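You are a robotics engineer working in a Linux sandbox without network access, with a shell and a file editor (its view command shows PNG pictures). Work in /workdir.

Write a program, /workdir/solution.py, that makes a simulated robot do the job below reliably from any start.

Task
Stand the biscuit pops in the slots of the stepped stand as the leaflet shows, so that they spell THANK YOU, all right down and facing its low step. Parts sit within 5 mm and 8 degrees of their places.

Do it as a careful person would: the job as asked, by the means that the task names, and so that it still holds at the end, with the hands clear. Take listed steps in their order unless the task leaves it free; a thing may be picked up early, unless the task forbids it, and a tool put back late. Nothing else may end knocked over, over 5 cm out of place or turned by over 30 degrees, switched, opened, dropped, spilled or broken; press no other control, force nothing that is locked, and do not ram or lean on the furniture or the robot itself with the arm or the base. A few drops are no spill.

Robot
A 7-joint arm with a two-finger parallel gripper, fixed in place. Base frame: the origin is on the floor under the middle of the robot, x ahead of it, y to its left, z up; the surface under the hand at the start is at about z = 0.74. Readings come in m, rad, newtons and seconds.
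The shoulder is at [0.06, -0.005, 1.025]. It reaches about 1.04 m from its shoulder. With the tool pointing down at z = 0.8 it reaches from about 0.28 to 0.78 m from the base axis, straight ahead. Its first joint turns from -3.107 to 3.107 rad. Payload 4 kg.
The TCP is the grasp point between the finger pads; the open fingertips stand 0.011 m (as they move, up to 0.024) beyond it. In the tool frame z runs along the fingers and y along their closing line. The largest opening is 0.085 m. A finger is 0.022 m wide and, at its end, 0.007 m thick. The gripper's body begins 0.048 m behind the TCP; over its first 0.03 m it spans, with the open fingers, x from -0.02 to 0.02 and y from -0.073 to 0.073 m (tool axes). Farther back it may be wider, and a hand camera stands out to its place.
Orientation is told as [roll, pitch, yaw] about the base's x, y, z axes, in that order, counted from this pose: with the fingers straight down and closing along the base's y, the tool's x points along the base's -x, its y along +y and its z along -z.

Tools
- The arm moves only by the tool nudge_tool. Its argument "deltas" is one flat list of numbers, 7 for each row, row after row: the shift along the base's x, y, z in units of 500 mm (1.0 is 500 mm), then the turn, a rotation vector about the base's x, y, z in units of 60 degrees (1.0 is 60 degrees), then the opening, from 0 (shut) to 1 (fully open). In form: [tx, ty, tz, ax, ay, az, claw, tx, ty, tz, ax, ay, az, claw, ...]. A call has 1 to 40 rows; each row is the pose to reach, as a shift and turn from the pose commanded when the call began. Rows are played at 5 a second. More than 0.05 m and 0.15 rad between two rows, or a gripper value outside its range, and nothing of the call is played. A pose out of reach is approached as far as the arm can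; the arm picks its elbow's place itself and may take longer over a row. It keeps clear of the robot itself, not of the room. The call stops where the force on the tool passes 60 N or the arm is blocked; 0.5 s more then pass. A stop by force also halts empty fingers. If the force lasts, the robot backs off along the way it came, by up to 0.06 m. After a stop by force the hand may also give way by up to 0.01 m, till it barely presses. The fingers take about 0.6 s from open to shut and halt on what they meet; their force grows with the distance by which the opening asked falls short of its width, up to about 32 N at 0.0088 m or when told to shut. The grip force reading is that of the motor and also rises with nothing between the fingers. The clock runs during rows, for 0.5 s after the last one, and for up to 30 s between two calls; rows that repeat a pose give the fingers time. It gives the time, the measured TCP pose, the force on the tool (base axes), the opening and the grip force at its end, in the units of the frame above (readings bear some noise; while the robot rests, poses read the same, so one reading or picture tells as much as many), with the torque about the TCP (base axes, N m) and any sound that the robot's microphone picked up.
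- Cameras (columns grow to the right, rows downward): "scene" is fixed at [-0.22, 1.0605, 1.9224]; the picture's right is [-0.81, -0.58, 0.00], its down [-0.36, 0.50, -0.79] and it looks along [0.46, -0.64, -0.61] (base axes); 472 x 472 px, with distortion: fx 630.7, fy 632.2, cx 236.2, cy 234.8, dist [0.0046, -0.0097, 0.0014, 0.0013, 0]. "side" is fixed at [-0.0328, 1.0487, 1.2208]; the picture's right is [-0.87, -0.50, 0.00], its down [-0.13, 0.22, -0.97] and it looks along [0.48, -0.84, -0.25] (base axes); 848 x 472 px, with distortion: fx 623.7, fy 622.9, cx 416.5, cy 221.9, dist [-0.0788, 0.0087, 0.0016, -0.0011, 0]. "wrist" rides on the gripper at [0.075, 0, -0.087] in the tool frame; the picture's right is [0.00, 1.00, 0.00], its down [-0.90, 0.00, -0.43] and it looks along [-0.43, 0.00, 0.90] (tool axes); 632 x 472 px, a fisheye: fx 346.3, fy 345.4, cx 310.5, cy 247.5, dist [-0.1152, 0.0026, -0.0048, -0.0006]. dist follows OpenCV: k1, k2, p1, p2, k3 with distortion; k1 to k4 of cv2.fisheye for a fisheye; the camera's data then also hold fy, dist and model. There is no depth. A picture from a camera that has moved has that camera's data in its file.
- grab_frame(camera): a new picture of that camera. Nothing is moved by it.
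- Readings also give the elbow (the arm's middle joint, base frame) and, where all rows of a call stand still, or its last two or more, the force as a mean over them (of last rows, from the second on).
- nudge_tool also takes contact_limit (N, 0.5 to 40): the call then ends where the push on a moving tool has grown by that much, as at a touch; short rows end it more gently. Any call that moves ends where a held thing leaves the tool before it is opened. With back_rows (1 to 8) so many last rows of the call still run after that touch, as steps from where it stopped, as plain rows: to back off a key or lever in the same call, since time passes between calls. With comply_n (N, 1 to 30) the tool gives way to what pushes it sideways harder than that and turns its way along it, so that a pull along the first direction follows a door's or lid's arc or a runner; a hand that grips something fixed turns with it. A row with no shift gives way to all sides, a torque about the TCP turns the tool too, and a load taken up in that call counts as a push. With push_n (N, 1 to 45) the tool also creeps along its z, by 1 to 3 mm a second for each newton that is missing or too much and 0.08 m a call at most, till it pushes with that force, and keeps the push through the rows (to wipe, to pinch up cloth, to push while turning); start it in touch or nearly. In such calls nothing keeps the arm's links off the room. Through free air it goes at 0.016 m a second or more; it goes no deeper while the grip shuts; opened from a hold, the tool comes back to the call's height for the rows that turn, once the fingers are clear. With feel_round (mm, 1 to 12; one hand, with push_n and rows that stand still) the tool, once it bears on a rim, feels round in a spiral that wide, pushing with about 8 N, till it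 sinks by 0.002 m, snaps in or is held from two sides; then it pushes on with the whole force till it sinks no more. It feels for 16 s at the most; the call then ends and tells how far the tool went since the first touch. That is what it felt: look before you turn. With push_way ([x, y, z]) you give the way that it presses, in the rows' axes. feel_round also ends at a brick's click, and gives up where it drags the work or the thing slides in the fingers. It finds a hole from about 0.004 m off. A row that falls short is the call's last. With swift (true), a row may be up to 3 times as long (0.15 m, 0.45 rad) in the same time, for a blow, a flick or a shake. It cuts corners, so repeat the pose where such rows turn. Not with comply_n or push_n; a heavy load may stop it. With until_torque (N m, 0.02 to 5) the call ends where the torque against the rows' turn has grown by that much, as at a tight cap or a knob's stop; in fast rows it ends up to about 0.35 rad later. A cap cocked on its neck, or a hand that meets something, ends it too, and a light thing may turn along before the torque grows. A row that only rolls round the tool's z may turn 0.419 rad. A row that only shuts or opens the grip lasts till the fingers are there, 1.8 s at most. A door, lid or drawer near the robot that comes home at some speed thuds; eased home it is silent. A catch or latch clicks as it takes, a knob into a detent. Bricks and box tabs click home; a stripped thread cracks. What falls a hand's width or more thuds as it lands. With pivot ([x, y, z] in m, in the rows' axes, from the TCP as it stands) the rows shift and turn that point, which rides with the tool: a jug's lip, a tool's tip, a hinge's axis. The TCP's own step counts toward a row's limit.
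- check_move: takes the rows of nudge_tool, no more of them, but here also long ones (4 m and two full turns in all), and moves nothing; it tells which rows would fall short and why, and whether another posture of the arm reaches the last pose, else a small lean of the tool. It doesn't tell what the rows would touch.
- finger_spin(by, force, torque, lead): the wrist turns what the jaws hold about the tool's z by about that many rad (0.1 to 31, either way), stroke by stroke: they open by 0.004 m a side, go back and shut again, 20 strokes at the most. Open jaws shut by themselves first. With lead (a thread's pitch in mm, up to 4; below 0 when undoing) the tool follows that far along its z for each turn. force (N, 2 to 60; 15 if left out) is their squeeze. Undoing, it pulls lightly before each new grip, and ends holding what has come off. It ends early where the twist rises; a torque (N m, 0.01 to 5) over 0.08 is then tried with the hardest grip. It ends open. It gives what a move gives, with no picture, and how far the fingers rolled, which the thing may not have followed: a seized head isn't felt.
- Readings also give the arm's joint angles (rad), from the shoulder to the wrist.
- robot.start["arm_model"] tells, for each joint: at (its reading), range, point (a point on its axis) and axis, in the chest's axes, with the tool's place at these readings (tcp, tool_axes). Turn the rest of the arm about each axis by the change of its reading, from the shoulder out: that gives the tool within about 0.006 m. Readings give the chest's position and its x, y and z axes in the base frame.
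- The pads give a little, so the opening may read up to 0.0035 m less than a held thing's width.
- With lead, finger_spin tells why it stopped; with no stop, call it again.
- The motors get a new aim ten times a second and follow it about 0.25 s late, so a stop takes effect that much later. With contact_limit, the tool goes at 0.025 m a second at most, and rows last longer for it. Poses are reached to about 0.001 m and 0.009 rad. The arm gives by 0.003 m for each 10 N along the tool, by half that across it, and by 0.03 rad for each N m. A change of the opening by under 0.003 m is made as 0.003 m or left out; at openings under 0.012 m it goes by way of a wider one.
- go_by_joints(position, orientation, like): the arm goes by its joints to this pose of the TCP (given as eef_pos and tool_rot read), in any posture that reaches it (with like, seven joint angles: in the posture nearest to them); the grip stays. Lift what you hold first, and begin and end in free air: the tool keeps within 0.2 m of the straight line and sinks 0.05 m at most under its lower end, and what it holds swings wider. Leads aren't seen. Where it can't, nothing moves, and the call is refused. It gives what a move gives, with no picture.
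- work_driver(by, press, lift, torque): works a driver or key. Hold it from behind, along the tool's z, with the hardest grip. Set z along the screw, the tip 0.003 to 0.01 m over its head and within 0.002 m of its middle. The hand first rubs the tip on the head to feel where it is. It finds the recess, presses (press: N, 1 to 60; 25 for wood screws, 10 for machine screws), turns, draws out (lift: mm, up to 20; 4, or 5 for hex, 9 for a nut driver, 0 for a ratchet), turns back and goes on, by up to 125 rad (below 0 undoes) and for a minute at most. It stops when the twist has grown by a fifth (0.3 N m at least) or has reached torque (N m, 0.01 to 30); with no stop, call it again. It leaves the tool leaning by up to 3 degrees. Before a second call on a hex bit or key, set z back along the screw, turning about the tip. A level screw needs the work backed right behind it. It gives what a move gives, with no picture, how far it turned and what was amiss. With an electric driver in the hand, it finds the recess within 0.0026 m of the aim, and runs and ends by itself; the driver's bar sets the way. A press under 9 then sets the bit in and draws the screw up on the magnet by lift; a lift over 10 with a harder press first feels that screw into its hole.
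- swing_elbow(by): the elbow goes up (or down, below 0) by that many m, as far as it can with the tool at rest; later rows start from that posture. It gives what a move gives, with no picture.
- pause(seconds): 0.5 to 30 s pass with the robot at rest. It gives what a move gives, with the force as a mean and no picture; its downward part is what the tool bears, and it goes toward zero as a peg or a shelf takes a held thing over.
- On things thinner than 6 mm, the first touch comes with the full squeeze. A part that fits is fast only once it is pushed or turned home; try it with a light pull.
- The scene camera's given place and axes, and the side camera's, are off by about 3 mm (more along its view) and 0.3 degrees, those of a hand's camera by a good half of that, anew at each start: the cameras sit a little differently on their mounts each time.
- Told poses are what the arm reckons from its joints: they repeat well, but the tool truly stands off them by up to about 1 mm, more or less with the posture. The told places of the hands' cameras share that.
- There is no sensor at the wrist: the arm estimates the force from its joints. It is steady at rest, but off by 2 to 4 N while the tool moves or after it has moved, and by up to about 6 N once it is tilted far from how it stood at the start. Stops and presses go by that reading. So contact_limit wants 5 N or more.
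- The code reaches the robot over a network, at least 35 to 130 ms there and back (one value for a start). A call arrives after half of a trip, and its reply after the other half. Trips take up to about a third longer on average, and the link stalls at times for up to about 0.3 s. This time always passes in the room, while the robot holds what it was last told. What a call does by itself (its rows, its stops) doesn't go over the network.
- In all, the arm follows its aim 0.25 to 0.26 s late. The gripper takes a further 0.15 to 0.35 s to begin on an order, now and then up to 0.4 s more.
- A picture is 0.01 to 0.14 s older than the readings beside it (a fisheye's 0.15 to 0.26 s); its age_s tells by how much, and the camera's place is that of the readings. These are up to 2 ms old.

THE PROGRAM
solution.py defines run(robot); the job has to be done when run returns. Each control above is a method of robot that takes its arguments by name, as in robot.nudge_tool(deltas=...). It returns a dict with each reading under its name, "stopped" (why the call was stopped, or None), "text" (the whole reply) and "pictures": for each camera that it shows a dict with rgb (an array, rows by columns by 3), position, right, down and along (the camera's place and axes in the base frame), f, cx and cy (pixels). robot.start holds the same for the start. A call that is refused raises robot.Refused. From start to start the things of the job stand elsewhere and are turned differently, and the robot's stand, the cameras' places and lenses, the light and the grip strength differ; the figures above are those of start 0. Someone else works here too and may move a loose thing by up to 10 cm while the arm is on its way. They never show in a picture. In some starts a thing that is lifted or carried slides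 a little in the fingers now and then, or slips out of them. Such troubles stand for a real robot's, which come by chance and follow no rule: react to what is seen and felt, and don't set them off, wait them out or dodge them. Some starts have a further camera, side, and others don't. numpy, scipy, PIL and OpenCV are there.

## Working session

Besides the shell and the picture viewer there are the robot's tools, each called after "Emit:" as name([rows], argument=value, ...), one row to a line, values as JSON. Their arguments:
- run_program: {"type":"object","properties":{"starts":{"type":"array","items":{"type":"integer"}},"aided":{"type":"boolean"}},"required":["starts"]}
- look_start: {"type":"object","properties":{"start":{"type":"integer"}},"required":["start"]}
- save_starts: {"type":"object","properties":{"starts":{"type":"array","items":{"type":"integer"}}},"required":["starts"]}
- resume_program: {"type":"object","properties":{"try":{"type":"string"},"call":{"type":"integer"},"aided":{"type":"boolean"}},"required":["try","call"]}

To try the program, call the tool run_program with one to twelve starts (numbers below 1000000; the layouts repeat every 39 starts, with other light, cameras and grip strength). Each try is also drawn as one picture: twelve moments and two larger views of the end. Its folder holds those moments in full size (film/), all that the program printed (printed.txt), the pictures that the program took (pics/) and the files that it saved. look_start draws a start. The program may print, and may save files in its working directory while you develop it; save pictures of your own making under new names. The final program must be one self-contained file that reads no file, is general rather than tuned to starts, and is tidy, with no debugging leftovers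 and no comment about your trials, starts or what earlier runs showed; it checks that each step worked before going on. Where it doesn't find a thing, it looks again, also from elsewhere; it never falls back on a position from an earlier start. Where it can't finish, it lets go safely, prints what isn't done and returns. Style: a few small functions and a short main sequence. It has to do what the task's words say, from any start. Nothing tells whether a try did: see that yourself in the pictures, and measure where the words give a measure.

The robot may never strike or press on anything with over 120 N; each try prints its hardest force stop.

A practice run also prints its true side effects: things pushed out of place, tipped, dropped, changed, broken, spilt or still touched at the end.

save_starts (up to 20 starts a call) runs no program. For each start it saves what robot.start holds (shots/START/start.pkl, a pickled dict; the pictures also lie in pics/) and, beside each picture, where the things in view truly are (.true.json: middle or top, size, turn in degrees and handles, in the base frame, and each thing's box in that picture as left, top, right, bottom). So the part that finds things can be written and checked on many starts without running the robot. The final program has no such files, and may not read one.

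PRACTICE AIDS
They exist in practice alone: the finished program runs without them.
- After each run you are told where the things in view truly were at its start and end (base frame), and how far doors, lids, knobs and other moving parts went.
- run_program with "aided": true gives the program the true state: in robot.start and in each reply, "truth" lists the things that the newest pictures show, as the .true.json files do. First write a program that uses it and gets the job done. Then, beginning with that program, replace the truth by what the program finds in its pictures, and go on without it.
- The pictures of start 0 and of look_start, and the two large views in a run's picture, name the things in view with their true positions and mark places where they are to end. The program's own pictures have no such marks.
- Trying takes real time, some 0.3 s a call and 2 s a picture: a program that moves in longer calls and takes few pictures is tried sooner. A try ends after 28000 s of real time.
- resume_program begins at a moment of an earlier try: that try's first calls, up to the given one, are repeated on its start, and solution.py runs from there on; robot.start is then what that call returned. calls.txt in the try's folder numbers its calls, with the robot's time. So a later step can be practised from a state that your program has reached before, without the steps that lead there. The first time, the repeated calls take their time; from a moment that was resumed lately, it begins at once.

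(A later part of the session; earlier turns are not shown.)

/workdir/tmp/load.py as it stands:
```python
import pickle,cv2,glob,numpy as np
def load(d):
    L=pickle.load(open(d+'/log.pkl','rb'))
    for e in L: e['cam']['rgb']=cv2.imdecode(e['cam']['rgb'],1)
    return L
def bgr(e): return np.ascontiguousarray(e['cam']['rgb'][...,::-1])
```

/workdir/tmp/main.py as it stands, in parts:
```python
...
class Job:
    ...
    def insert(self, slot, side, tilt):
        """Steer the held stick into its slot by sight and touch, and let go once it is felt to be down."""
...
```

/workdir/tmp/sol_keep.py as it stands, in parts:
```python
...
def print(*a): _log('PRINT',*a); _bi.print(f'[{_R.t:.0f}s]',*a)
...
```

Emit:
run_program(starts=[4,105,106,107], aided=true)

```text
start 4: the program ran to its end; ended at 999 s after 492 calls; force stops 0; side effects: none; picture: runs/023_start4/film.png
truly, at the start (base frame, m): stepped stand middle [0.601, 0.098, 0.795], turned -95.0 degrees; teddy biscuit pop middle [0.631, 0.42, 0.794], turned -89.0 degrees; flower biscuit pop middle [0.652, -0.267, 0.793], turned -90.0 degrees; teddy biscuit pop middle [0.575, -0.18, 0.794], turned -90.0 degrees; letter t biscuit pop middle [0.554, 0.389, 0.794], turned -89.0 degrees; letter h biscuit pop middle [0.632, 0.304, 0.794], turned -89.0 degrees; letter a biscuit pop middle [0.651, -0.151, 0.794], turned -90.0 degrees; letter n biscuit pop middle [0.575, -0.238, 0.794], turned -90.0 degrees; letter k biscuit pop middle [0.629, 0.478, 0.794], turned -89.0 degrees; heart biscuit pop middle [0.555, 0.447, 0.793], turned -89.0 degrees; letter y biscuit pop middle [0.575, -0.122, 0.794], turned -90.0 degrees; letter o biscuit pop middle [0.631, 0.362, 0.794], turned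 -89.0 degrees; letter u biscuit pop middle [0.555, 0.331, 0.794], turned -89.0 degrees; heart biscuit pop middle [0.651, -0.209, 0.793], turned -90.0 degrees; waiting block middle [0.616, -0.195, 0.754], turned -90.0 degrees
truly, at the end (base frame, m): stepped stand middle [0.601, 0.098, 0.795], turned -95.0 degrees; teddy biscuit pop middle [0.64, 0.014, 0.876], turned -95.0 degrees; flower biscuit pop middle [0.648, 0.094, 0.875], turned -95.0 degrees; teddy biscuit pop middle [0.656, 0.174, 0.876], turned -95.0 degrees; letter t biscuit pop middle [0.607, 0.206, 0.836], turned -95.0 degrees; letter h biscuit pop middle [0.602, 0.153, 0.836], turned -95.0 degrees; letter a biscuit pop middle [0.597, 0.099, 0.836], turned -95.0 degrees; letter n biscuit pop middle [0.593, 0.045, 0.836], turned -95.0 degrees; letter k biscuit pop middle [0.587, -0.01, 0.836], turned -95.0 degrees; heart biscuit pop middle [0.538, -0.004, 0.795], turned -95.0 degrees; letter y biscuit pop middle [0.552, 0.157, 0.796], turned -95.0 degrees; letter o biscuit pop middle [0.555, 0.103, 0.796], turned 85.0 degrees; letter u biscuit pop middle [0.542, 0.049, 0.796], turned -95.0 degrees; heart biscuit pop middle [0.558, 0.211, 0.795], turned -95.0 degrees; waiting block middle [0.616, -0.195, 0.754], turned -90.0 degrees
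[150s] T: INJECTED DROP at [0.52 0.39 0.95]
[179s] found T ([0.449, 0.335], -146, True) 
[304s] A: INJECTED DROP at [ 0.46 -0.14  0.96]
[334s] found A ([0.455, -0.063], -177, True) 
[462s] K: INJECTED DROP at [0.48 0.07 0.96]
[490s] found K ([0.308, 0.094], -30, True) 
[651s] O: INJECTED DROP at [0.6  0.36 0.96]
[736s] found O ([0.394, 0.425], -56, False) 
[826s] O: something is in the fingers' way
[851s] O: something is in the fingers' way
[876s] O: something is in the fingers' way
[902s] O: something is in the fingers' way
[987s] Not in place: O

start 105: the program ran to its end; ended at 1424 s after 696 calls; force stops 0; side effects: none; picture: runs/023_start105/film.png
truly, at the start (base frame, m): stepped stand middle [0.6, 0.046, 0.795], turned -98.0 degrees; teddy biscuit pop middle [0.634, 0.358, 0.794], turned -103.0 degrees; flower biscuit pop middle [0.628, -0.32, 0.793], turned -92.0 degrees; teddy biscuit pop middle [0.555, -0.23, 0.794], turned -92.0 degrees; letter t biscuit pop middle [0.552, 0.347, 0.794], turned -103.0 degrees; letter h biscuit pop middle [0.607, 0.245, 0.794], turned -103.0 degrees; letter a biscuit pop middle [0.631, -0.204, 0.794], turned -92.0 degrees; letter n biscuit pop middle [0.552, -0.288, 0.794], turned -92.0 degrees; letter k biscuit pop middle [0.646, 0.415, 0.794], turned -103.0 degrees; heart biscuit pop middle [0.566, 0.403, 0.793], turned -103.0 degrees; letter y biscuit pop middle [0.556, -0.172, 0.794], turned -92.0 degrees; letter o biscuit pop middle [0.62, 0.302, 0.794], turned -103.0 degrees; letter u biscuit pop middle [0.54, 0.29, 0.794], turned -103.0 degrees; heart biscuit pop middle [0.63, -0.262, 0.793], turned -92.0 degrees; waiting block middle [0.595, -0.246, 0.754], turned -92.0 degrees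; pop display leaflet middle [0.85, 0.064, 0.873], turned -88.0 degrees
truly, at the end (base frame, m): stepped stand middle [0.6, 0.046, 0.795], turned -98.0 degrees; teddy biscuit pop middle [0.636, -0.04, 0.876], turned -98.0 degrees; flower biscuit pop middle [0.647, 0.04, 0.875], turned -98.0 degrees; teddy biscuit pop middle [0.657, 0.117, 0.876], turned -98.0 degrees; letter t biscuit pop middle [0.611, 0.154, 0.836], turned -98.0 degrees; letter h biscuit pop middle [0.611, 0.1, 0.836], turned 82.0 degrees; letter a biscuit pop middle [0.596, 0.047, 0.836], turned -98.0 degrees; letter n biscuit pop middle [0.589, -0.007, 0.836], turned -98.0 degrees; letter k biscuit pop middle [0.582, -0.06, 0.836], turned -98.0 degrees; heart biscuit pop middle [0.539, -0.054, 0.795], turned 82.0 degrees; letter y biscuit pop middle [0.554, 0.107, 0.796], turned -98.0 degrees; letter o biscuit pop middle [0.547, 0.054, 0.796], turned -98.0 degrees; letter u biscuit pop middle [0.539, 0.0, 0.796], turned -98.0 degrees; heart biscuit pop middle [0.563, 0.161, 0.795], turned -98.0 degrees; waiting block middle [0.595, -0.246, 0.754], turned -92.0 degrees
[97s] flower: INJECTED DROP at [ 0.46 -0.08  0.96]
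[132s] found flower ([0.369, -0.075], 126, False) 
[310s] T: INJECTED DROP at [0.52 0.35 0.95]
[374s] found T ([0.453, 0.381], 162, False) 
[499s] H: INJECTED DROP at [0.5  0.22 0.96]
[530s] found H ([0.463, 0.098], 68, False) 
[634s] H: something is in the fingers' way
[658s] H: something is in the fingers' way
[683s] H: something is in the fingers' way
[708s] H: something is in the fingers' way
[798s] K: INJECTED DROP at [0.62 0.42 0.95]
[888s] found K ([0.433, 0.57], -5, True) 
[1118s] heart: INJECTED DROP at [0.54 0.41 0.95]
[1208s] found heart ([0.441, 0.417], 176, False) 
[1297s] heart: something is in the fingers' way
[1323s] heart: something is in the fingers' way
[1349s] heart: something is in the fingers' way
[1376s] heart: something is in the fingers' way
[1413s] Not in place: H, heart

start 106: the program ran to its end; ended at 2641 s after 1071 calls; force stops 0; side effects: pp k7 broken; pp teddy0 broken; pp heart12 broken; pp flower1 broken; pp y9 broken; picture: runs/023_start106/film.png
truly, at the start (base frame, m): stepped stand middle [0.563, -0.04, 0.795], turned -90.0 degrees; teddy biscuit pop middle [0.622, 0.274, 0.794], turned -85.0 degrees; flower biscuit pop middle [0.621, -0.419, 0.793], turned -98.0 degrees; teddy biscuit pop middle [0.557, -0.322, 0.794], turned -98.0 degrees; letter t biscuit pop middle [0.548, 0.239, 0.794], turned -85.0 degrees; letter h biscuit pop middle [0.631, 0.158, 0.794], turned -85.0 degrees; letter a biscuit pop middle [0.635, -0.303, 0.794], turned -98.0 degrees; letter n biscuit pop middle [0.548, -0.38, 0.794], turned -98.0 degrees; letter k biscuit pop middle [0.616, 0.332, 0.794], turned -85.0 degrees; heart biscuit pop middle [0.544, 0.297, 0.793], turned -85.0 degrees; letter y biscuit pop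 middle [0.564, -0.265, 0.794], turned -98.0 degrees; letter o biscuit pop middle [0.626, 0.216, 0.794], turned -85.0 degrees; letter u biscuit pop middle [0.553, 0.181, 0.794], turned -85.0 degrees; heart biscuit pop middle [0.628, -0.361, 0.793], turned -98.0 degrees; drying block middle [0.589, 0.242, 0.754], turned -85.0 degrees
truly, at the end (base frame, m): stepped stand middle [0.563, -0.04, 0.795], turned -90.0 degrees; teddy biscuit pop middle [0.611, -0.121, 0.876], turned -90.0 degrees; flower biscuit pop middle [0.288, 0.127, 0.744], turned 49.0 degrees; teddy biscuit pop middle [0.61, 0.04, 0.876], turned -90.0 degrees; letter t biscuit pop middle [0.559, 0.068, 0.836], turned -90.0 degrees; letter h biscuit pop middle [0.563, 0.014, 0.836], turned -90.0 degrees; letter a biscuit pop middle [0.56, -0.04, 0.836], turned -90.0 degrees; letter n biscuit pop middle [0.56, -0.095, 0.836], turned -90.0 degrees; letter k biscuit pop middle [0.381, -0.006, 0.744], turned 11.0 degrees; heart biscuit pop middle [0.511, 0.068, 0.795], turned -90.0 degrees; letter y biscuit pop middle [0.372, 0.038, 0.746], turned -170.0 degrees; letter o biscuit pop middle [0.51, -0.041, 0.796], turned -90.0 degrees; letter u biscuit pop middle [0.381, -0.022, 0.764], turned -174.0 degrees; heart biscuit pop middle [0.373, 0.032, 0.753], turned 8.0 degrees; drying block middle [0.589, 0.242, 0.754], turned -85.0 degrees
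[95s] flower: INJECTED DROP at [ 0.44 -0.15  0.95]
[190s] found flower None [('flower b', [0.395, -0.14, 0.744], -106.0, 90)]
[256s] flower: no such pop is in sight
[276s] teddy: INJECTED DROP at [ 0.44 -0.    0.95]
[302s] found teddy ([0.445, -0.146], 94, True) 
[543s] K: INJECTED DROP at [0.44 0.29 0.95]
[570s] found K ([0.37, -0.133], 133, False) 
[629s] K: the pop slipped out
[706s] found K ([0.413, 0.324], -179, False) 
[780s] K: the stick does not go into its slot
[923s] found K ([0.382, 0.005], 90, False) 
[1004s] K: the stick does not go into its slot
[1146s] found K ([0.382, 0.005], 88, False) 
[1229s] K: the stick does not go into its slot
[1272s] heart: stopped in row 10: the held thing left the tool; the commanded pose is now the measured one
[1351s] found heart ([0.391, -0.179], 132, False) 
[1386s] heart: the pop is not where it was laid
[1496s] found heart None [('flower b', [0.381, -0.037, 0.744], 179.0, 90), ('letter k', [0.381, -0.023, 0.754], 179.0, 90), ('heart bi', [0.38, 0.03, 0.763], -2.0, 90)]
[1569s] Y: INJECTED DROP at [ 0.44 -0.11  0.95]
[1600s] found Y ([0.382, -0.104], -84, False) 
[1642s] Y: the pop is not where it was laid
[1674s] found Y ([0.383, -0.101], 146, False) 
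[1735s] Y: stopped in row 7: the held thing left the tool; the commanded pose is now the measured one
[1788s] found Y ([0.38, 0.077], 90, False) 
[1866s] Y: the stick does not go into its slot
[1980s] found Y ([0.249, 0.184], -165, False) 
[2018s] Y: the pop is not where it was laid
[2093s] U: INJECTED DROP at [0.52 0.18 0.95]
[2126s] found U ([0.38, 0.065], 88, False) 
[2136s] U: something is in the fingers' way
[2172s] found U ([0.38, 0.065], 92, False) 
[2177s] U: something is in the fingers' way
[2210s] found U ([0.38, 0.065], 92, False) 
[2214s] U: something is in the fingers' way
[2247s] found U ([0.38, 0.064], 92, False) 
[2252s] U: something is in the fingers' way
[2333s] found heart ([0.457, 0.173], 175, False) 
[2371s] heart: the pop is not where it was laid
[2461s] found heart None [('flower b', [0.288, 0.127, 0.744], 49.0, 90), ('letter k', [0.381, -0.006, 0.744], 11.0, 84), ('letter y', [0.372, 0.038, 0.746], -170.0, 90), ('letter u', [0.381, -0.022, 0.764], -174.0, 92), ('heart bi', [0.373, 0.032, 0.753], 8.0, 88)]
[2531s] heart: no such pop is in sight
[2630s] Not in place: flower, K, Y, U, heart

start 107: the program ran to its end; ended at 1129 s after 534 calls; force stops 0; side effects: none; picture: runs/023_start107/film.png
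truly, at the start (base frame, m): stepped stand middle [0.612, -0.056, 0.795], turned -105.0 degrees; teddy biscuit pop middle [0.651, 0.264, 0.794], turned -90.0 degrees; flower biscuit pop middle [0.652, -0.417, 0.793], turned -90.0 degrees; teddy biscuit pop middle [0.576, -0.33, 0.794], turned -90.0 degrees; letter t biscuit pop middle [0.574, 0.235, 0.794], turned -90.0 degrees; letter h biscuit pop middle [0.65, 0.148, 0.794], turned -90.0 degrees; letter a biscuit pop middle [0.651, -0.301, 0.794], turned -90.0 degrees; letter n biscuit pop middle [0.575, -0.388, 0.794], turned -90.0 degrees; letter k biscuit pop middle [0.65, 0.322, 0.794], turned -90.0 degrees; heart biscuit pop middle [0.575, 0.293, 0.793], turned -90.0 degrees; letter y biscuit pop middle [0.575, -0.272, 0.794], turned -90.0 degrees; letter o biscuit pop middle [0.65, 0.206, 0.794], turned -90.0 degrees; letter u biscuit pop middle [0.574, 0.177, 0.794], turned -90.0 degrees; heart biscuit pop middle [0.652, -0.359, 0.793], turned -90.0 degrees
truly, at the end (base frame, m): stepped stand middle [0.612, -0.056, 0.795], turned -105.0 degrees; teddy biscuit pop middle [0.64, -0.149, 0.876], turned -105.0 degrees; flower biscuit pop middle [0.658, -0.068, 0.875], turned -105.0 degrees; teddy biscuit pop middle [0.678, 0.007, 0.876], turned -105.0 degrees; letter t biscuit pop middle [0.637, 0.049, 0.836], turned -105.0 degrees; letter h biscuit pop middle [0.624, -0.003, 0.836], turned -105.0 degrees; letter a biscuit pop middle [0.19, -0.297, 0.746], turned -110.0 degrees; letter n biscuit pop middle [0.595, -0.107, 0.836], turned -105.0 degrees; letter k biscuit pop middle [0.581, -0.159, 0.836], turned -105.0 degrees; heart biscuit pop middle [0.533, -0.149, 0.795], turned -105.0 degrees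; letter y biscuit pop middle [0.575, 0.01, 0.796], turned -105.0 degrees; letter o biscuit pop middle [0.56, -0.043, 0.796], turned -105.0 degrees; letter u biscuit pop middle [0.547, -0.093, 0.796], turned -105.0 degrees; heart biscuit pop middle [0.59, 0.063, 0.795], turned -105.0 degrees; drying block middle [0.616, 0.235, 0.754], turned -90.0 degrees
[159s] T: INJECTED DROP at [0.53 0.12 0.95]
[185s] found T ([0.488, -0.001], 102, False) 
[317s] H: INJECTED DROP at [0.53 0.05 0.96]
[351s] found H ([0.326, 0.129], -36, True) 
[447s] A: INJECTED DROP at [ 0.51 -0.27  0.96]
[538s] found A None [('letter a', [0.19, -0.297, 0.746], -110.0, 90)]
[603s] A: no such pop is in sight
[632s] N: INJECTED DROP at [ 0.48 -0.08  0.95]
[662s] found N ([0.428, -0.036], 146, False) 
[791s] K: INJECTED DROP at [0.51 0.02 0.96]
[827s] found K ([0.35, 0.091], -21, True) 
[1122s] Not in place: A
```

```bash
cd /workdir; grep -n "PRINT\|FEEL\|GRIP" runs/023_start105/out.txt | sed -n 1,70p | cut -c1-150; python3 - <<'E'
import sys; sys.path.insert(0,'tmp')
from ev import *
L=load('runs/023_start105')
for e in L:
    for t in e['truth']:
        if 'biscuit' in t['name'] and t['tilt']<30 and abs(((t['yaw']+98+180)%360)-180)>90:
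            print(e['n'],e['tag'],t['name'],t['centre'],t['yaw'],t['tilt'],t.get('foot_top_z'),[k for k in t if k not in('name','centre','yaw','tilt')] if e['n']<200 else '')
E
```

```text
24:GRIP -1 0.0
27:FEEL transfer 0.8
40:FEEL insert 0.2
51:GRIP -1 0.0
54:FEEL transfer 0.2
63:PRINT flower: INJECTED DROP at [ 0.46 -0.08  0.96]
91:PRINT found flower ([0.369, -0.075], 126, False) 
95:FEEL take_lying 5.9
109:FEEL put_down 0.2
122:FEEL take_lying 6.0
134:FEEL rescue -0.7
143:GRIP 1 0.0
147:FEEL transfer 0.2
167:FEEL insert 0.1
177:GRIP 1 0.0
180:FEEL transfer -0.2
199:FEEL insert -0.4
209:GRIP 1 0.0
212:FEEL transfer -0.2
218:PRINT T: INJECTED DROP at [0.52 0.35 0.95]
260:PRINT found T ([0.453, 0.381], 162, False) 
263:FEEL take_lying 6.5
275:FEEL put_down -0.1
288:FEEL take_lying 6.1
296:FEEL rescue -0.2
305:GRIP 1 0.0
309:FEEL transfer -0.3
325:FEEL insert 0.3
335:GRIP 1 0.0
338:FEEL transfer 0.5
343:PRINT H: INJECTED DROP at [0.5  0.22 0.96]
367:PRINT found H ([0.463, 0.098], 68, False) 
371:FEEL take_lying 6.2
385:FEEL put_down 0.0
399:FEEL take_lying 6.0
411:FEEL rescue 0.0
420:GRIP 1 0.0
424:FEEL transfer 12.0
425:PRINT H: something is in the fingers' way
440:GRIP 1 0.0
443:FEEL transfer 11.5
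444:PRINT H: something is in the fingers' way
459:GRIP 1 0.0
462:FEEL transfer 11.9
463:PRINT H: something is in the fingers' way
478:GRIP 1 0.0
481:FEEL transfer 11.6
482:PRINT H: something is in the fingers' way
494:GRIP -1 0.0
497:FEEL transfer -0.8
512:FEEL insert -0.5
522:GRIP -1 0.0
525:FEEL transfer -0.5
538:FEEL insert -0.3
549:GRIP 1 4.0
552:FEEL transfer -0.6
558:PRINT K: INJECTED DROP at [0.62 0.42 0.95]
614:PRINT found K ([0.433, 0.57], -5, True) 
618:FEEL take_lying 6.2
632:FEEL put_down 0.4
645:FEEL take_lying 6.2
657:FEEL rescue -0.1
674:GRIP -1 0.0
677:FEEL transfer -0.2
697:FEEL insert -0.2
707:GRIP -1 0.0
710:FEEL transfer -0.6
725:FEEL insert -0.7
736:GRIP 1 0.0
739:FEEL transfer -0.7
311 is_set fill letter h biscuit pop [0.611, 0.099, 0.836] 82.0 3 [0.788, 0.884] 
313 look_from <genexpr> letter h biscuit pop [0.611, 0.099, 0.836] 82.0 3 [0.788, 0.884] 
316 look_from <genexpr> letter h biscuit pop [0.611, 0.099, 0.836] 82.0 3 [0.788, 0.884] 
324 is_set fill letter h biscuit pop [0.611, 0.1, 0.836] 82.0 3 [0.788, 0.884] 
326 look_from <genexpr> letter h biscuit pop [0.611, 0.1, 0.836] 82.0 3 [0.788, 0.884] 
329 look_from <genexpr> letter h biscuit pop [0.611, 0.1, 0.836] 82.0 3 [0.788, 0.884] 
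337 is_set fill letter h biscuit pop [0.611, 0.1, 0.836] 82.0 3 [0.788, 0.884] 
339 look_from <genexpr> letter h biscuit pop [0.611, 0.1, 0.836] 82.0 3 [0.788, 0.884] 
342 look_from <genexpr> letter h biscuit pop [0.611, 0.1, 0.836] 82.0 3 [0.788, 0.884] 
352 look_from find_standing letter h biscuit pop [0.611, 0.1, 0.836] 82.0 3 [0.788, 0.884] 
361 look_from find_slot letter h biscuit pop [0.611, 0.1, 0.836] 82.0 3 [0.788, 0.884] 
363 insert transfer letter h biscuit pop [0.611, 0.1, 0.836] 82.0 3 [0.788, 0.884] 
368 is_set fill letter h biscuit pop [0.611, 0.1, 0.836] 82.0 3 [0.788, 0.884] 
370 look_from find_standing letter h biscuit pop [0.611, 0.1, 0.836] 82.0 3 [0.788, 0.884] 
377 look_from find_slot letter h biscuit pop [0.611, 0.1, 0.836] 82.0 3 [0.788, 0.884] 
379 insert transfer letter h biscuit pop [0.611, 0.1, 0.836] 82.0 3 [0.788, 0.884] 
384 is_set fill letter h biscuit pop [0.611, 0.1, 0.836] 82.0 3 [0.788, 0.884] 
387 look_from find_standing letter h biscuit pop [0.611, 0.1, 0.836] 82.0 3 [0.788, 0.884] 
399 is_set fill letter h biscuit pop [0.611, 0.1, 0.836] 82.0 3 [0.788, 0.884] 
401 look_from <genexpr> letter h biscuit pop [0.611, 0.1, 0.836] 82.0 3 [0.788, 0.884] 
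404 look_from <genexpr> letter h biscuit pop [0.611, 0.1, 0.836] 82.0 3 [0.788, 0.884] 
406 look_from find_lying letter h biscuit pop [0.611, 0.1, 0.836] 82.0 3 [0.788, 0.884] 
408 look_from find_lying letter h biscuit pop [0.611, 0.1, 0.836] 82.0 3 [0.788, 0.884] 
410 look_from find_lying letter h biscuit pop [0.611, 0.1, 0.836] 82.0 3 [0.788, 0.884] 
412 look_from find_lying letter h biscuit pop [0.611, 0.1, 0.836] 82.0 3 [0.788, 0.884] 
415 look_from find_lying letter h biscuit pop [0.611, 0.1, 0.836] 82.0 3 [0.788, 0.884] 
417 look_from find_lying letter h biscuit pop [0.611, 0.1, 0.836] 82.0 3 [0.788, 0.884] 
420 look_from find_lying letter h biscuit pop [0.611, 0.1, 0.836] 82.0 3 [0.788, 0.884] 
422 look_from find_lying letter h biscuit pop [0.611, 0.1, 0.836] 82.0 3 [0.788, 0.884] 
425 look_from find_lying letter h biscuit pop [0.611, 0.1, 0.836] 82.0 3 [0.788, 0.884] 
427 look_from look_down letter h biscuit pop [0.611, 0.1, 0.836] 82.0 3 [0.788, 0.884] 
448 look_from find_slot letter h biscuit pop [0.611, 0.1, 0.836] 82.0 3 [0.788, 0.884] 
450 look_from look_down letter h biscuit pop [0.611, 0.1, 0.836] 82.0 3 [0.788, 0.884] 
472 is_set fill letter h biscuit pop [0.611, 0.1, 0.836] 82.0 3 [0.788, 0.884] 
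475 look_from find_standing letter h biscuit pop [0.611, 0.1, 0.836] 82.0 3 [0.788, 0.884] 
489 look_from find_slot letter h biscuit pop [0.611, 0.1, 0.836] 82.0 3 [0.788, 0.884] 
491 insert transfer letter h biscuit pop [0.611, 0.1, 0.836] 82.0 3 [0.788, 0.884] 
496 is_set fill letter h biscuit pop [0.611, 0.1, 0.836] 82.0 3 [0.788, 0.884] 
498 look_from find_standing letter h biscuit pop [0.611, 0.1, 0.836] 82.0 3 [0.788, 0.884] 
507 look_from find_slot letter h biscuit pop [0.611, 0.1, 0.836] 82.0 3 [0.788, 0.884] 
509 insert transfer letter h biscuit pop [0.611, 0.1, 0.836] 82.0 3 [0.788, 0.884] 
514 is_set fill letter h biscuit pop [0.611, 0.1, 0.836] 82.0 3 [0.788, 0.884] 
517 look_from find_standing letter h biscuit pop [0.611, 0.1, 0.836] 82.0 3 [0.788, 0.884] 
524 look_from find_slot letter h biscuit pop [0.611, 0.1, 0.836] 82.0 3 [0.788, 0.884] 
526 insert transfer letter h biscuit pop [0.611, 0.1, 0.836] 82.0 3 [0.788, 0.884] 
531 is_set fill letter h biscuit pop [0.611, 0.1, 0.836] 82.0 3 [0.788, 0.884] 
533 look_from find_standing letter h biscuit pop [0.611, 0.1, 0.836] 82.0 3 [0.788, 0.884] 
540 look_from find_slot letter h biscuit pop [0.611, 0.1, 0.836] 82.0 3 [0.788, 0.884] 
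542 insert transfer letter h biscuit pop [0.611, 0.1, 0.836] 82.0 3 [0.788, 0.884] 
547 is_set fill letter h biscuit pop [0.611, 0.1, 0.836] 82.0 3 [0.788, 0.884] 
549 look_from find_standing letter h biscuit pop [0.611, 0.1, 0.836] 82.0 3 [0.788, 0.884] 
559 is_set fill letter h biscuit pop [0.611, 0.1, 0.836] 82.0 3 [0.788, 0.884] 
561 look_from <genexpr> letter h biscuit pop [0.611, 0.1, 0.836] 82.0 3 [0.788, 0.884] 
564 look_from <genexpr> letter h biscuit pop [0.611, 0.1, 0.836] 82.0 3 [0.788, 0.884] 
566 look_from find_lying letter h biscuit pop [0.611, 0.1, 0.836] 82.0 3 [0.788, 0.884] 
568 look_from find_lying letter h biscuit pop [0.611, 0.1, 0.836] 82.0 3 [0.788, 0.884] 
570 look_from find_lying letter h biscuit pop [0.611, 0.1, 0.836] 82.0 3 [0.788, 0.884] 
572 look_from find_lying letter h biscuit pop [0.611, 0.1, 0.836] 82.0 3 [0.788, 0.884] 
575 look_from find_lying letter h biscuit pop [0.611, 0.1, 0.836] 82.0 3 [0.788, 0.884] 
577 look_from find_lying letter h biscuit pop [0.611, 0.1, 0.836] 82.0 3 [0.788, 0.884] 
580 look_from find_lying letter h biscuit pop [0.611, 0.1, 0.836] 82.0 3 [0.788, 0.884] 
582 look_from find_lying letter h biscuit pop [0.611, 0.1, 0.836] 82.0 3 [0.788, 0.884] 
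585 look_from find_lying letter h biscuit pop [0.611, 0.1, 0.836] 82.0 3 [0.788, 0.884] 
587 look_from look_down letter h biscuit pop [0.611, 0.1, 0.836] 82.0 3 [0.788, 0.884] 
603 look_from find_slot letter h biscuit pop [0.611, 0.1, 0.836] 82.0 3 [0.788, 0.884] 
605 look_from look_down letter h biscuit pop [0.611, 0.1, 0.836] 82.0 3 [0.788, 0.884] 
633 is_set fill letter h biscuit pop [0.611, 0.1, 0.836] 82.0 3 [0.788, 0.884] 
633 is_set fill heart biscuit pop [0.539, -0.054, 0.795] 82.0 3 [0.748, 0.843] 
635 look_from <genexpr> letter h biscuit pop [0.611, 0.1, 0.836] 82.0 3 [0.788, 0.884] 
635 look_from <genexpr> heart biscuit pop [0.539, -0.054, 0.795] 82.0 3 [0.748, 0.843] 
638 look_from <genexpr> letter h biscuit pop [0.611, 0.1, 0.836] 82.0 3 [0.788, 0.884] 
638 look_from <genexpr> heart biscuit pop [0.539, -0.054, 0.795] 82.0 3 [0.748, 0.843] 
646 is_set fill letter h biscuit pop [0.611, 0.1, 0.836] 82.0 3 [0.788, 0.884] 
646 is_set fill heart biscuit pop [0.539, -0.054, 0.795] 82.0 3 [0.748, 0.843] 
648 look_from <genexpr> letter h biscuit pop [0.611, 0.1, 0.836] 82.0 3 [0.788, 0.884] 
648 look_from <genexpr> heart biscuit pop [0.539, -0.054, 0.795] 82.0 3 [0.748, 0.843] 
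651 look_from <genexpr> letter h biscuit pop [0.611, 0.1, 0.836] 82.0 3 [0.788, 0.884] 
651 look_from <genexpr> heart biscuit pop [0.539, -0.054, 0.795] 82.0 3 [0.748, 0.843] 
659 is_set fill letter h biscuit pop [0.611, 0.1, 0.836] 82.0 3 [0.788, 0.884] 
659 is_set fill heart biscuit pop [0.539, -0.054, 0.795] 82.0 3 [0.748, 0.843] 
661 look_from <genexpr> letter h biscuit pop [0.611, 0.1, 0.836] 82.0 3 [0.788, 0.884] 
661 look_from <genexpr> heart biscuit pop [0.539, -0.054, 0.795] 82.0 3 [0.748, 0.843] 
664 look_from <genexpr> letter h biscuit pop [0.611, 0.1, 0.836] 82.0 3 [0.788, 0.884] 
664 look_from <genexpr> heart biscuit pop [0.539, -0.054, 0.795] 82.0 3 [0.748, 0.843] 
673 look_from run letter h biscuit pop [0.611, 0.1, 0.836] 82.0 3 [0.788, 0.884] 
673 look_from run heart biscuit pop [0.539, -0.054, 0.795] 82.0 3 [0.748, 0.843] 
674 is_set run letter h biscuit pop [0.611, 0.1, 0.836] 82.0 3 [0.788, 0.884] 
674 is_set run heart biscuit pop [0.539, -0.054, 0.795] 82.0 3 [0.748, 0.843] 
676 look_from <genexpr> letter h biscuit pop [0.611, 0.1, 0.836] 82.0 3 [0.788, 0.884] 
676 look_from <genexpr> heart biscuit pop [0.539, -0.054, 0.795] 82.0 3 [0.748, 0.843] 
679 look_from <genexpr> letter h biscuit pop [0.611, 0.1, 0.836] 82.0 3 [0.788, 0.884] 
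679 look_from <genexpr> heart biscuit pop [0.539, -0.054, 0.795] 82.0 3 [0.748, 0.843] 
680 is_set run letter h biscuit pop [0.611, 0.1, 0.836] 82.0 3 [0.788, 0.884] 
680 is_set run heart biscuit pop [0.539, -0.054, 0.795] 82.0 3 [0.748, 0.843] 
683 look_from <genexpr> letter h biscuit pop [0.611, 0.1, 0.836] 82.0 3 [0.788, 0.884] 
683 look_from <genexpr> heart biscuit pop [0.539, -0.054, 0.795] 82.0 3 [0.748, 0.843] 
684 is_set run letter h biscuit pop [0.611, 0.1, 0.836] 82.0 3 [0.788, 0.884] 
684 is_set run heart biscuit pop [0.539, -0.054, 0.795] 82.0 3 [0.748, 0.843] 
685 is_set run letter h biscuit pop [0.611, 0.1, 0.836] 82.0 3 [0.788, 0.884] 
685 is_set run heart biscuit pop [0.539, -0.054, 0.795] 82.0 3 [0.748, 0.843] 
686 is_set run letter h biscuit pop [0.611, 0.1, 0.836] 82.0 3 [0.788, 0.884] 
686 is_set run heart biscuit pop [0.539, -0.054, 0.795] 82.0 3 [0.748, 0.843] 
688 look_from <genexpr> letter h biscuit pop [0.611, 0.1, 0.836] 82.0 3 [0.788, 0.884] 
688 look_from <genexpr> heart biscuit pop [0.539, -0.054, 0.795] 82.0 3 [0.748, 0.843] 
691 look_from <genexpr> letter h biscuit pop [0.611, 0.1, 0.836] 82.0 3 [0.788, 0.884] 
691 look_from <genexpr> heart biscuit pop [0.539, -0.054, 0.795] 82.0 3 [0.748, 0.843] 
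```

View /workdir/runs/023_start106/film.png

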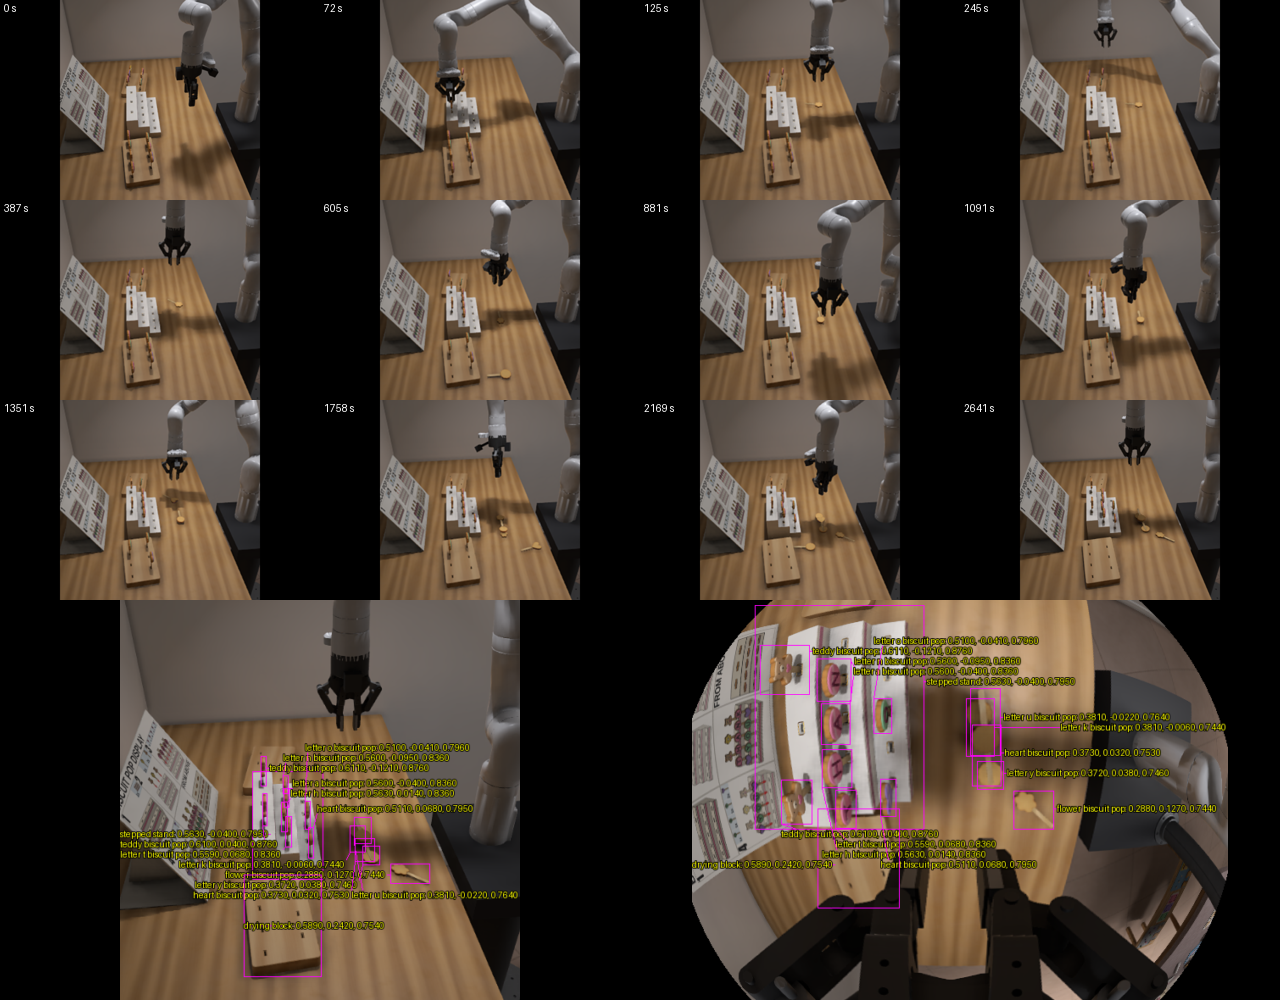

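```bash
cd /workdir; sed -n 400,424p runs/023_start105/out.txt | cut -c1-200; grep TARGET runs/023_start105/out.txt | head -5; echo; grep -n "LYING\|PRINT\|FEEL take\|FEEL put\|FEEL res\|===" runs/023_start106/out.txt | sed -n 1,60p | cut -c1-120
```

```text
  #284 t587.3 move 3 p [0.3803, 0.0271, 0.764] F [-1.4, 1.6, 2.5] T [-0.43, -0.33, -0.03] o 0.0224 0.0 j [-1.33, 1.52, -1.18, 1.99, 0.61, 0.81, 1.53]  
  #285 t588.8 move 3 p [0.3803, 0.0271, 0.764] F [-1.4, 1.7, 2.4] T [-0.42, -0.33, -0.02] o 0.0092 4.1 j [-1.33, 1.52, -1.18, 1.99, 0.61, 0.81, 1.53]  
  #286 t590.0 move 3 p [0.3803, 0.0271, 0.764] F [-1.4, 1.5, 2.5] T [-0.4, -0.34, -0.03] o 0.0092 4.0 j [-1.33, 1.52, -1.18, 1.99, 0.61, 0.81, 1.53]  
  #287 t591.1 move 3 p [0.3803, 0.0271, 0.764] F [-1.4, 1.6, 2.5] T [-0.45, -0.34, -0.01] o 0.0092 3.8 j [-1.33, 1.52, -1.18, 1.99, 0.61, 0.81, 1.53]  
  #288 t592.2 move 3 p [0.3803, 0.0271, 0.764] F [-1.5, 1.7, 2.4] T [-0.43, -0.32, -0.03] o 0.0092 3.6 j [-1.33, 1.52, -1.18, 1.99, 0.61, 0.81, 1.53]  
  #289 t593.8 move 3 p [0.3803, 0.0271, 0.764] F [-1.4, 1.6, 2.5] T [-0.41, -0.33, -0.01] o 0.0092 13.4 j [-1.33, 1.52, -1.18, 1.99, 0.61, 0.81, 1.53]  
  #290 t595.5 move 6 p [0.3799, 0.0272, 0.7924] F [-0.2, 0.7, 2.9] T [-0.36, -0.02, -0.11] o 0.0092 13.1 j [-1.34, 1.47, -1.22, 2.01, 0.57, 0.83, 1.51]  
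  #291 t596.5 move 2 p [0.3799, 0.0272, 0.7924] F [-0.2, 0.7, 2.9] T [-0.36, -0.06, -0.11] o 0.0092 12.9 j [-1.34, 1.47, -1.22, 2.01, 0.57, 0.83, 1.51]  
  #292 t601.1 move 20 p [0.5139, 0.1129, 0.9368] F [-1.0, -0.9, 0.2] T [0.16, -0.36, 0.1] o 0.0092 13.1 j [-0.37, 0.51, -1.12, 2.15, 1.44, 0.85, 1.3]  
  #293 t602.9 move 6 p [0.5908, 0.1025, 0.868] F [-1.2, -0.3, -0.4] T [-0.01, -0.33, 0.25] o 0.0092 12.6 j [-0.29, 0.76, -0.95, 2.03, 1.7, 0.85, 1.24]  
  #294 t606.4 move 15 p [0.5911, 0.102, 0.8404] F [-1.3, -1.1, 0.3] T [0.07, -0.42, 0.31] o 0.0092 13.0 j [-0.26, 0.82, -0.91, 2.05, 1.81, 0.86, 1.14]  
FEEL rescue 0.0
  #295 t607.9 move 3 p [0.5911, 0.102, 0.8404] F [-1.4, -1.1, 0.4] T [0.07, -0.43, 0.31] o 0.0215 0.0 j [-0.26, 0.82, -0.91, 2.05, 1.81, 0.86, 1.14]  
  #296 t609.3 move 4 p [0.5511, 0.1074, 0.8971] F [-1.9, -1.5, 0.0] T [0.11, -0.4, 0.25] o 0.0215 0.1 j [-0.31, 0.65, -1.01, 2.12, 1.61, 0.86, 1.23]  
  #297 t610.4 move 3 p [0.5511, 0.1074, 0.897] F [-1.9, -1.6, -0.1] T [0.13, -0.41, 0.26] o 0.0215 0.0 j [-0.31, 0.65, -1.01, 2.12, 1.61, 0.86, 1.23]  
  #298 t611.6 move 3 p [0.5514, 0.108, 0.933] F [-0.7, -1.7, -1.8] T [0.11, -0.36, 0.22] o 0.0215 0.1 j [-0.36, 0.57, -1.07, 2.07, 1.46, 0.84, 1.38]  
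  #299 t616.1 move 20 p [0.4547, 0.0607, 1.016] F [-0.3, 1.5, -1.1] T [-0.01, -0.1, -0.03] o 0.0215 0.0 j [-0.74, 0.17, -1.09, 1.93, 0.37, 0.88, 0.25]  
  #300 t620.6 move 20 p [0.4203, 0.0001, 1.0803] F [1.1, 1.0, -0.3] T [0.0, 0.14, 0.08] o 0.0215 0.0 j [-0.56, 0.17, -0.66, 1.6, 0.1, 1.4, -1.68]  
  #301 t621.6 move 2 p [0.4202, 0.0001, 1.0801] F [1.1, 1.0, -0.2] T [0.01, 0.13, 0.07] o 0.0215 0.0 j [-0.56, 0.17, -0.66, 1.6, 0.1, 1.4, -1.68]  
  #302 t623.9 joints [0.4195, 0.0001, 1.0797] None
GRIP 1 0.0
  #303 t628.4 move 20 p [0.4741, 0.0913, 0.9819] F [-0.5, -0.3, -0.4] T [0.06, -0.36, 0.22] o 0.0215 0.0 j [-0.16, 0.39, -0.52, 1.65, 0.21, 1.17, 0.37]  
  #304 t631.3 move 12 p [0.6119, 0.0987, 0.9251] F [0.4, 0.2, 0.7] T [0.07, -0.18, 0.24] o 0.0215 0.1 j [-0.11, 0.76, -0.57, 1.24, 0.4, 1.25, 0.98]  
  #305 t633.5 move 8 p [0.6121, 0.0989, 0.902] F [1.3, 0.0, 0.7] T [-0.06, 0.05, 0.14] o 0.0215 0.1 j [-0.11, 0.78, -0.56, 1.28, 0.42, 1.18, 0.96] stopped in row 8: the force on the tool changed by as
FEEL transfer 12.0
TARGET teddy ('teddy biscuit pop', array([-0.4,  0.5]), np.float64(-0.5))
TARGET flower ('flower biscuit pop', array([0.3, 0.7]), np.float64(-0.5))
TARGET teddy ('teddy biscuit pop', array([-0.9,  0. ]), np.float64(-0.1))
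TARGET T ('letter t biscuit pop', array([-1.8,  0.8]), np.float64(-0.1))
TARGET H ('letter h biscuit pop', array([-1.6,  0.2]), np.float64(-0.1))

18:=== FILL 0 teddy None
45:=== FILL 1 flower 0.43265270185566507
59:PRINT flower: INJECTED DROP at [ 0.44 -0.15  0.95]
76:LYING 0.28 [ 0.5673  0.1185  0.74   -3.1809]
77:LYING 0.35 [ 0.4698 -0.1297  0.74    1.957 ]
80:LYING 0.36 [ 0.3682 -0.1275  0.74    2.7489]
81:LYING 0.52 [ 0.3688 -0.1293  0.74    2.8143]
84:LYING 0.19 [ 0.3618 -0.1298  0.74    2.8732]
85:LYING 0.44 [ 0.3691 -0.1301  0.74    2.8143]
88:LYING 0.3 [ 0.4616 -0.1592  0.74   -0.2945]
89:LYING 0.4 [ 0.4717 -0.3694  0.74    1.9308]
92:LYING 0.5 [ 0.3695 -0.1323  0.74    2.8732]
95:LYING 0.24 [ 0.3626 -0.1301  0.74    2.8667]
96:LYING 0.43 [ 0.3688 -0.13    0.74    2.8536]
100:LYING 0.28 [ 0.4775  0.3689  0.74   -1.97  ]
101:LYING 0.36 [ 0.4809  0.369   0.74   -1.9111]
104:LYING 0.28 [ 0.4787  0.3717  0.74   -1.9635]
105:LYING 0.36 [ 0.4808  0.3702  0.74   -1.9177]
109:LYING 0.24 [ 0.6606 -0.3725  0.74   -1.8588]
110:LYING 0.33 [ 0.473  -0.6099  0.74    1.9242]
113:LYING 0.24 [ 0.3685 -0.5842  0.74    1.5708]
114:LYING 0.34 [ 0.4725 -0.6095  0.74    1.9308]
118:LYING 0.25 [0.6368 0.3376 0.74   1.9831]
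119:LYING 0.24 [0.6409 0.3419 0.74   1.8457]
122:LYING 0.24 [ 0.5595  0.3477  0.74   -3.0369]
123:LYING 0.24 [ 0.3933  0.5617  0.74   -1.237 ]
125:PRINT found flower None [('flower b', [0.395, -0.14, 0.744], -106.0, 90)]
150:PRINT flower: no such pop is in sight
151:=== FILL 2 teddy 0.45465152018413507
164:PRINT teddy: INJECTED DROP at [ 0.44 -0.    0.95]
180:LYING 0.57 [ 0.4453 -0.1463  0.74    1.6297]
183:LYING 0.64 [ 0.4453 -0.1461  0.74    1.6362]
185:PRINT found teddy ([0.445, -0.146], 94, True) 
189:FEEL take_lying 5.9
196:FEEL put_down 0.0
206:LYING 0.67 [0.3802 0.0003 0.74   1.5643]
210:FEEL take_lying 5.9
220:FEEL rescue -0.5
230:=== FILL 3 T None
264:=== FILL 4 H None
291:=== FILL 5 A None
317:=== FILL 6 N None
343:=== FILL 7 K 0.19477543148467324
357:PRINT K: INJECTED DROP at [0.44 0.29 0.95]
373:LYING 0.25 [ 0.4268 -0.34    0.74    1.5904]
374:LYING 0.57 [ 0.3693 -0.1338  0.74    2.3496]
377:LYING 0.27 [ 0.3717 -0.1352  0.74    2.3235]
378:LYING 0.6 [ 0.3699 -0.1326  0.74    2.33  ]
380:PRINT found K ([0.37, -0.133], 133, False) 
384:FEEL take_lying 6.0
391:FEEL put_down 0.1
401:LYING 0.21 [ 0.3788 -0.0043  0.74    1.5904]
402:LYING 0.46 [0.38   0.0003 0.74   1.5643]
406:FEEL take_lying 6.0
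413:PRINT K: the pop slipped out
429:LYING 0.29 [ 0.3808 -0.097   0.74   -1.5512]
430:LYING 0.41 [ 0.4738 -0.3709  0.74    1.8784]
433:LYING 0.27 [ 0.3647 -0.1373  0.74    1.5643]
434:LYING 0.41 [ 0.3829 -0.0011  0.74    1.5119]
437:LYING 0.26 [ 0.6483 -0.1693  0.74   -1.5643]
```

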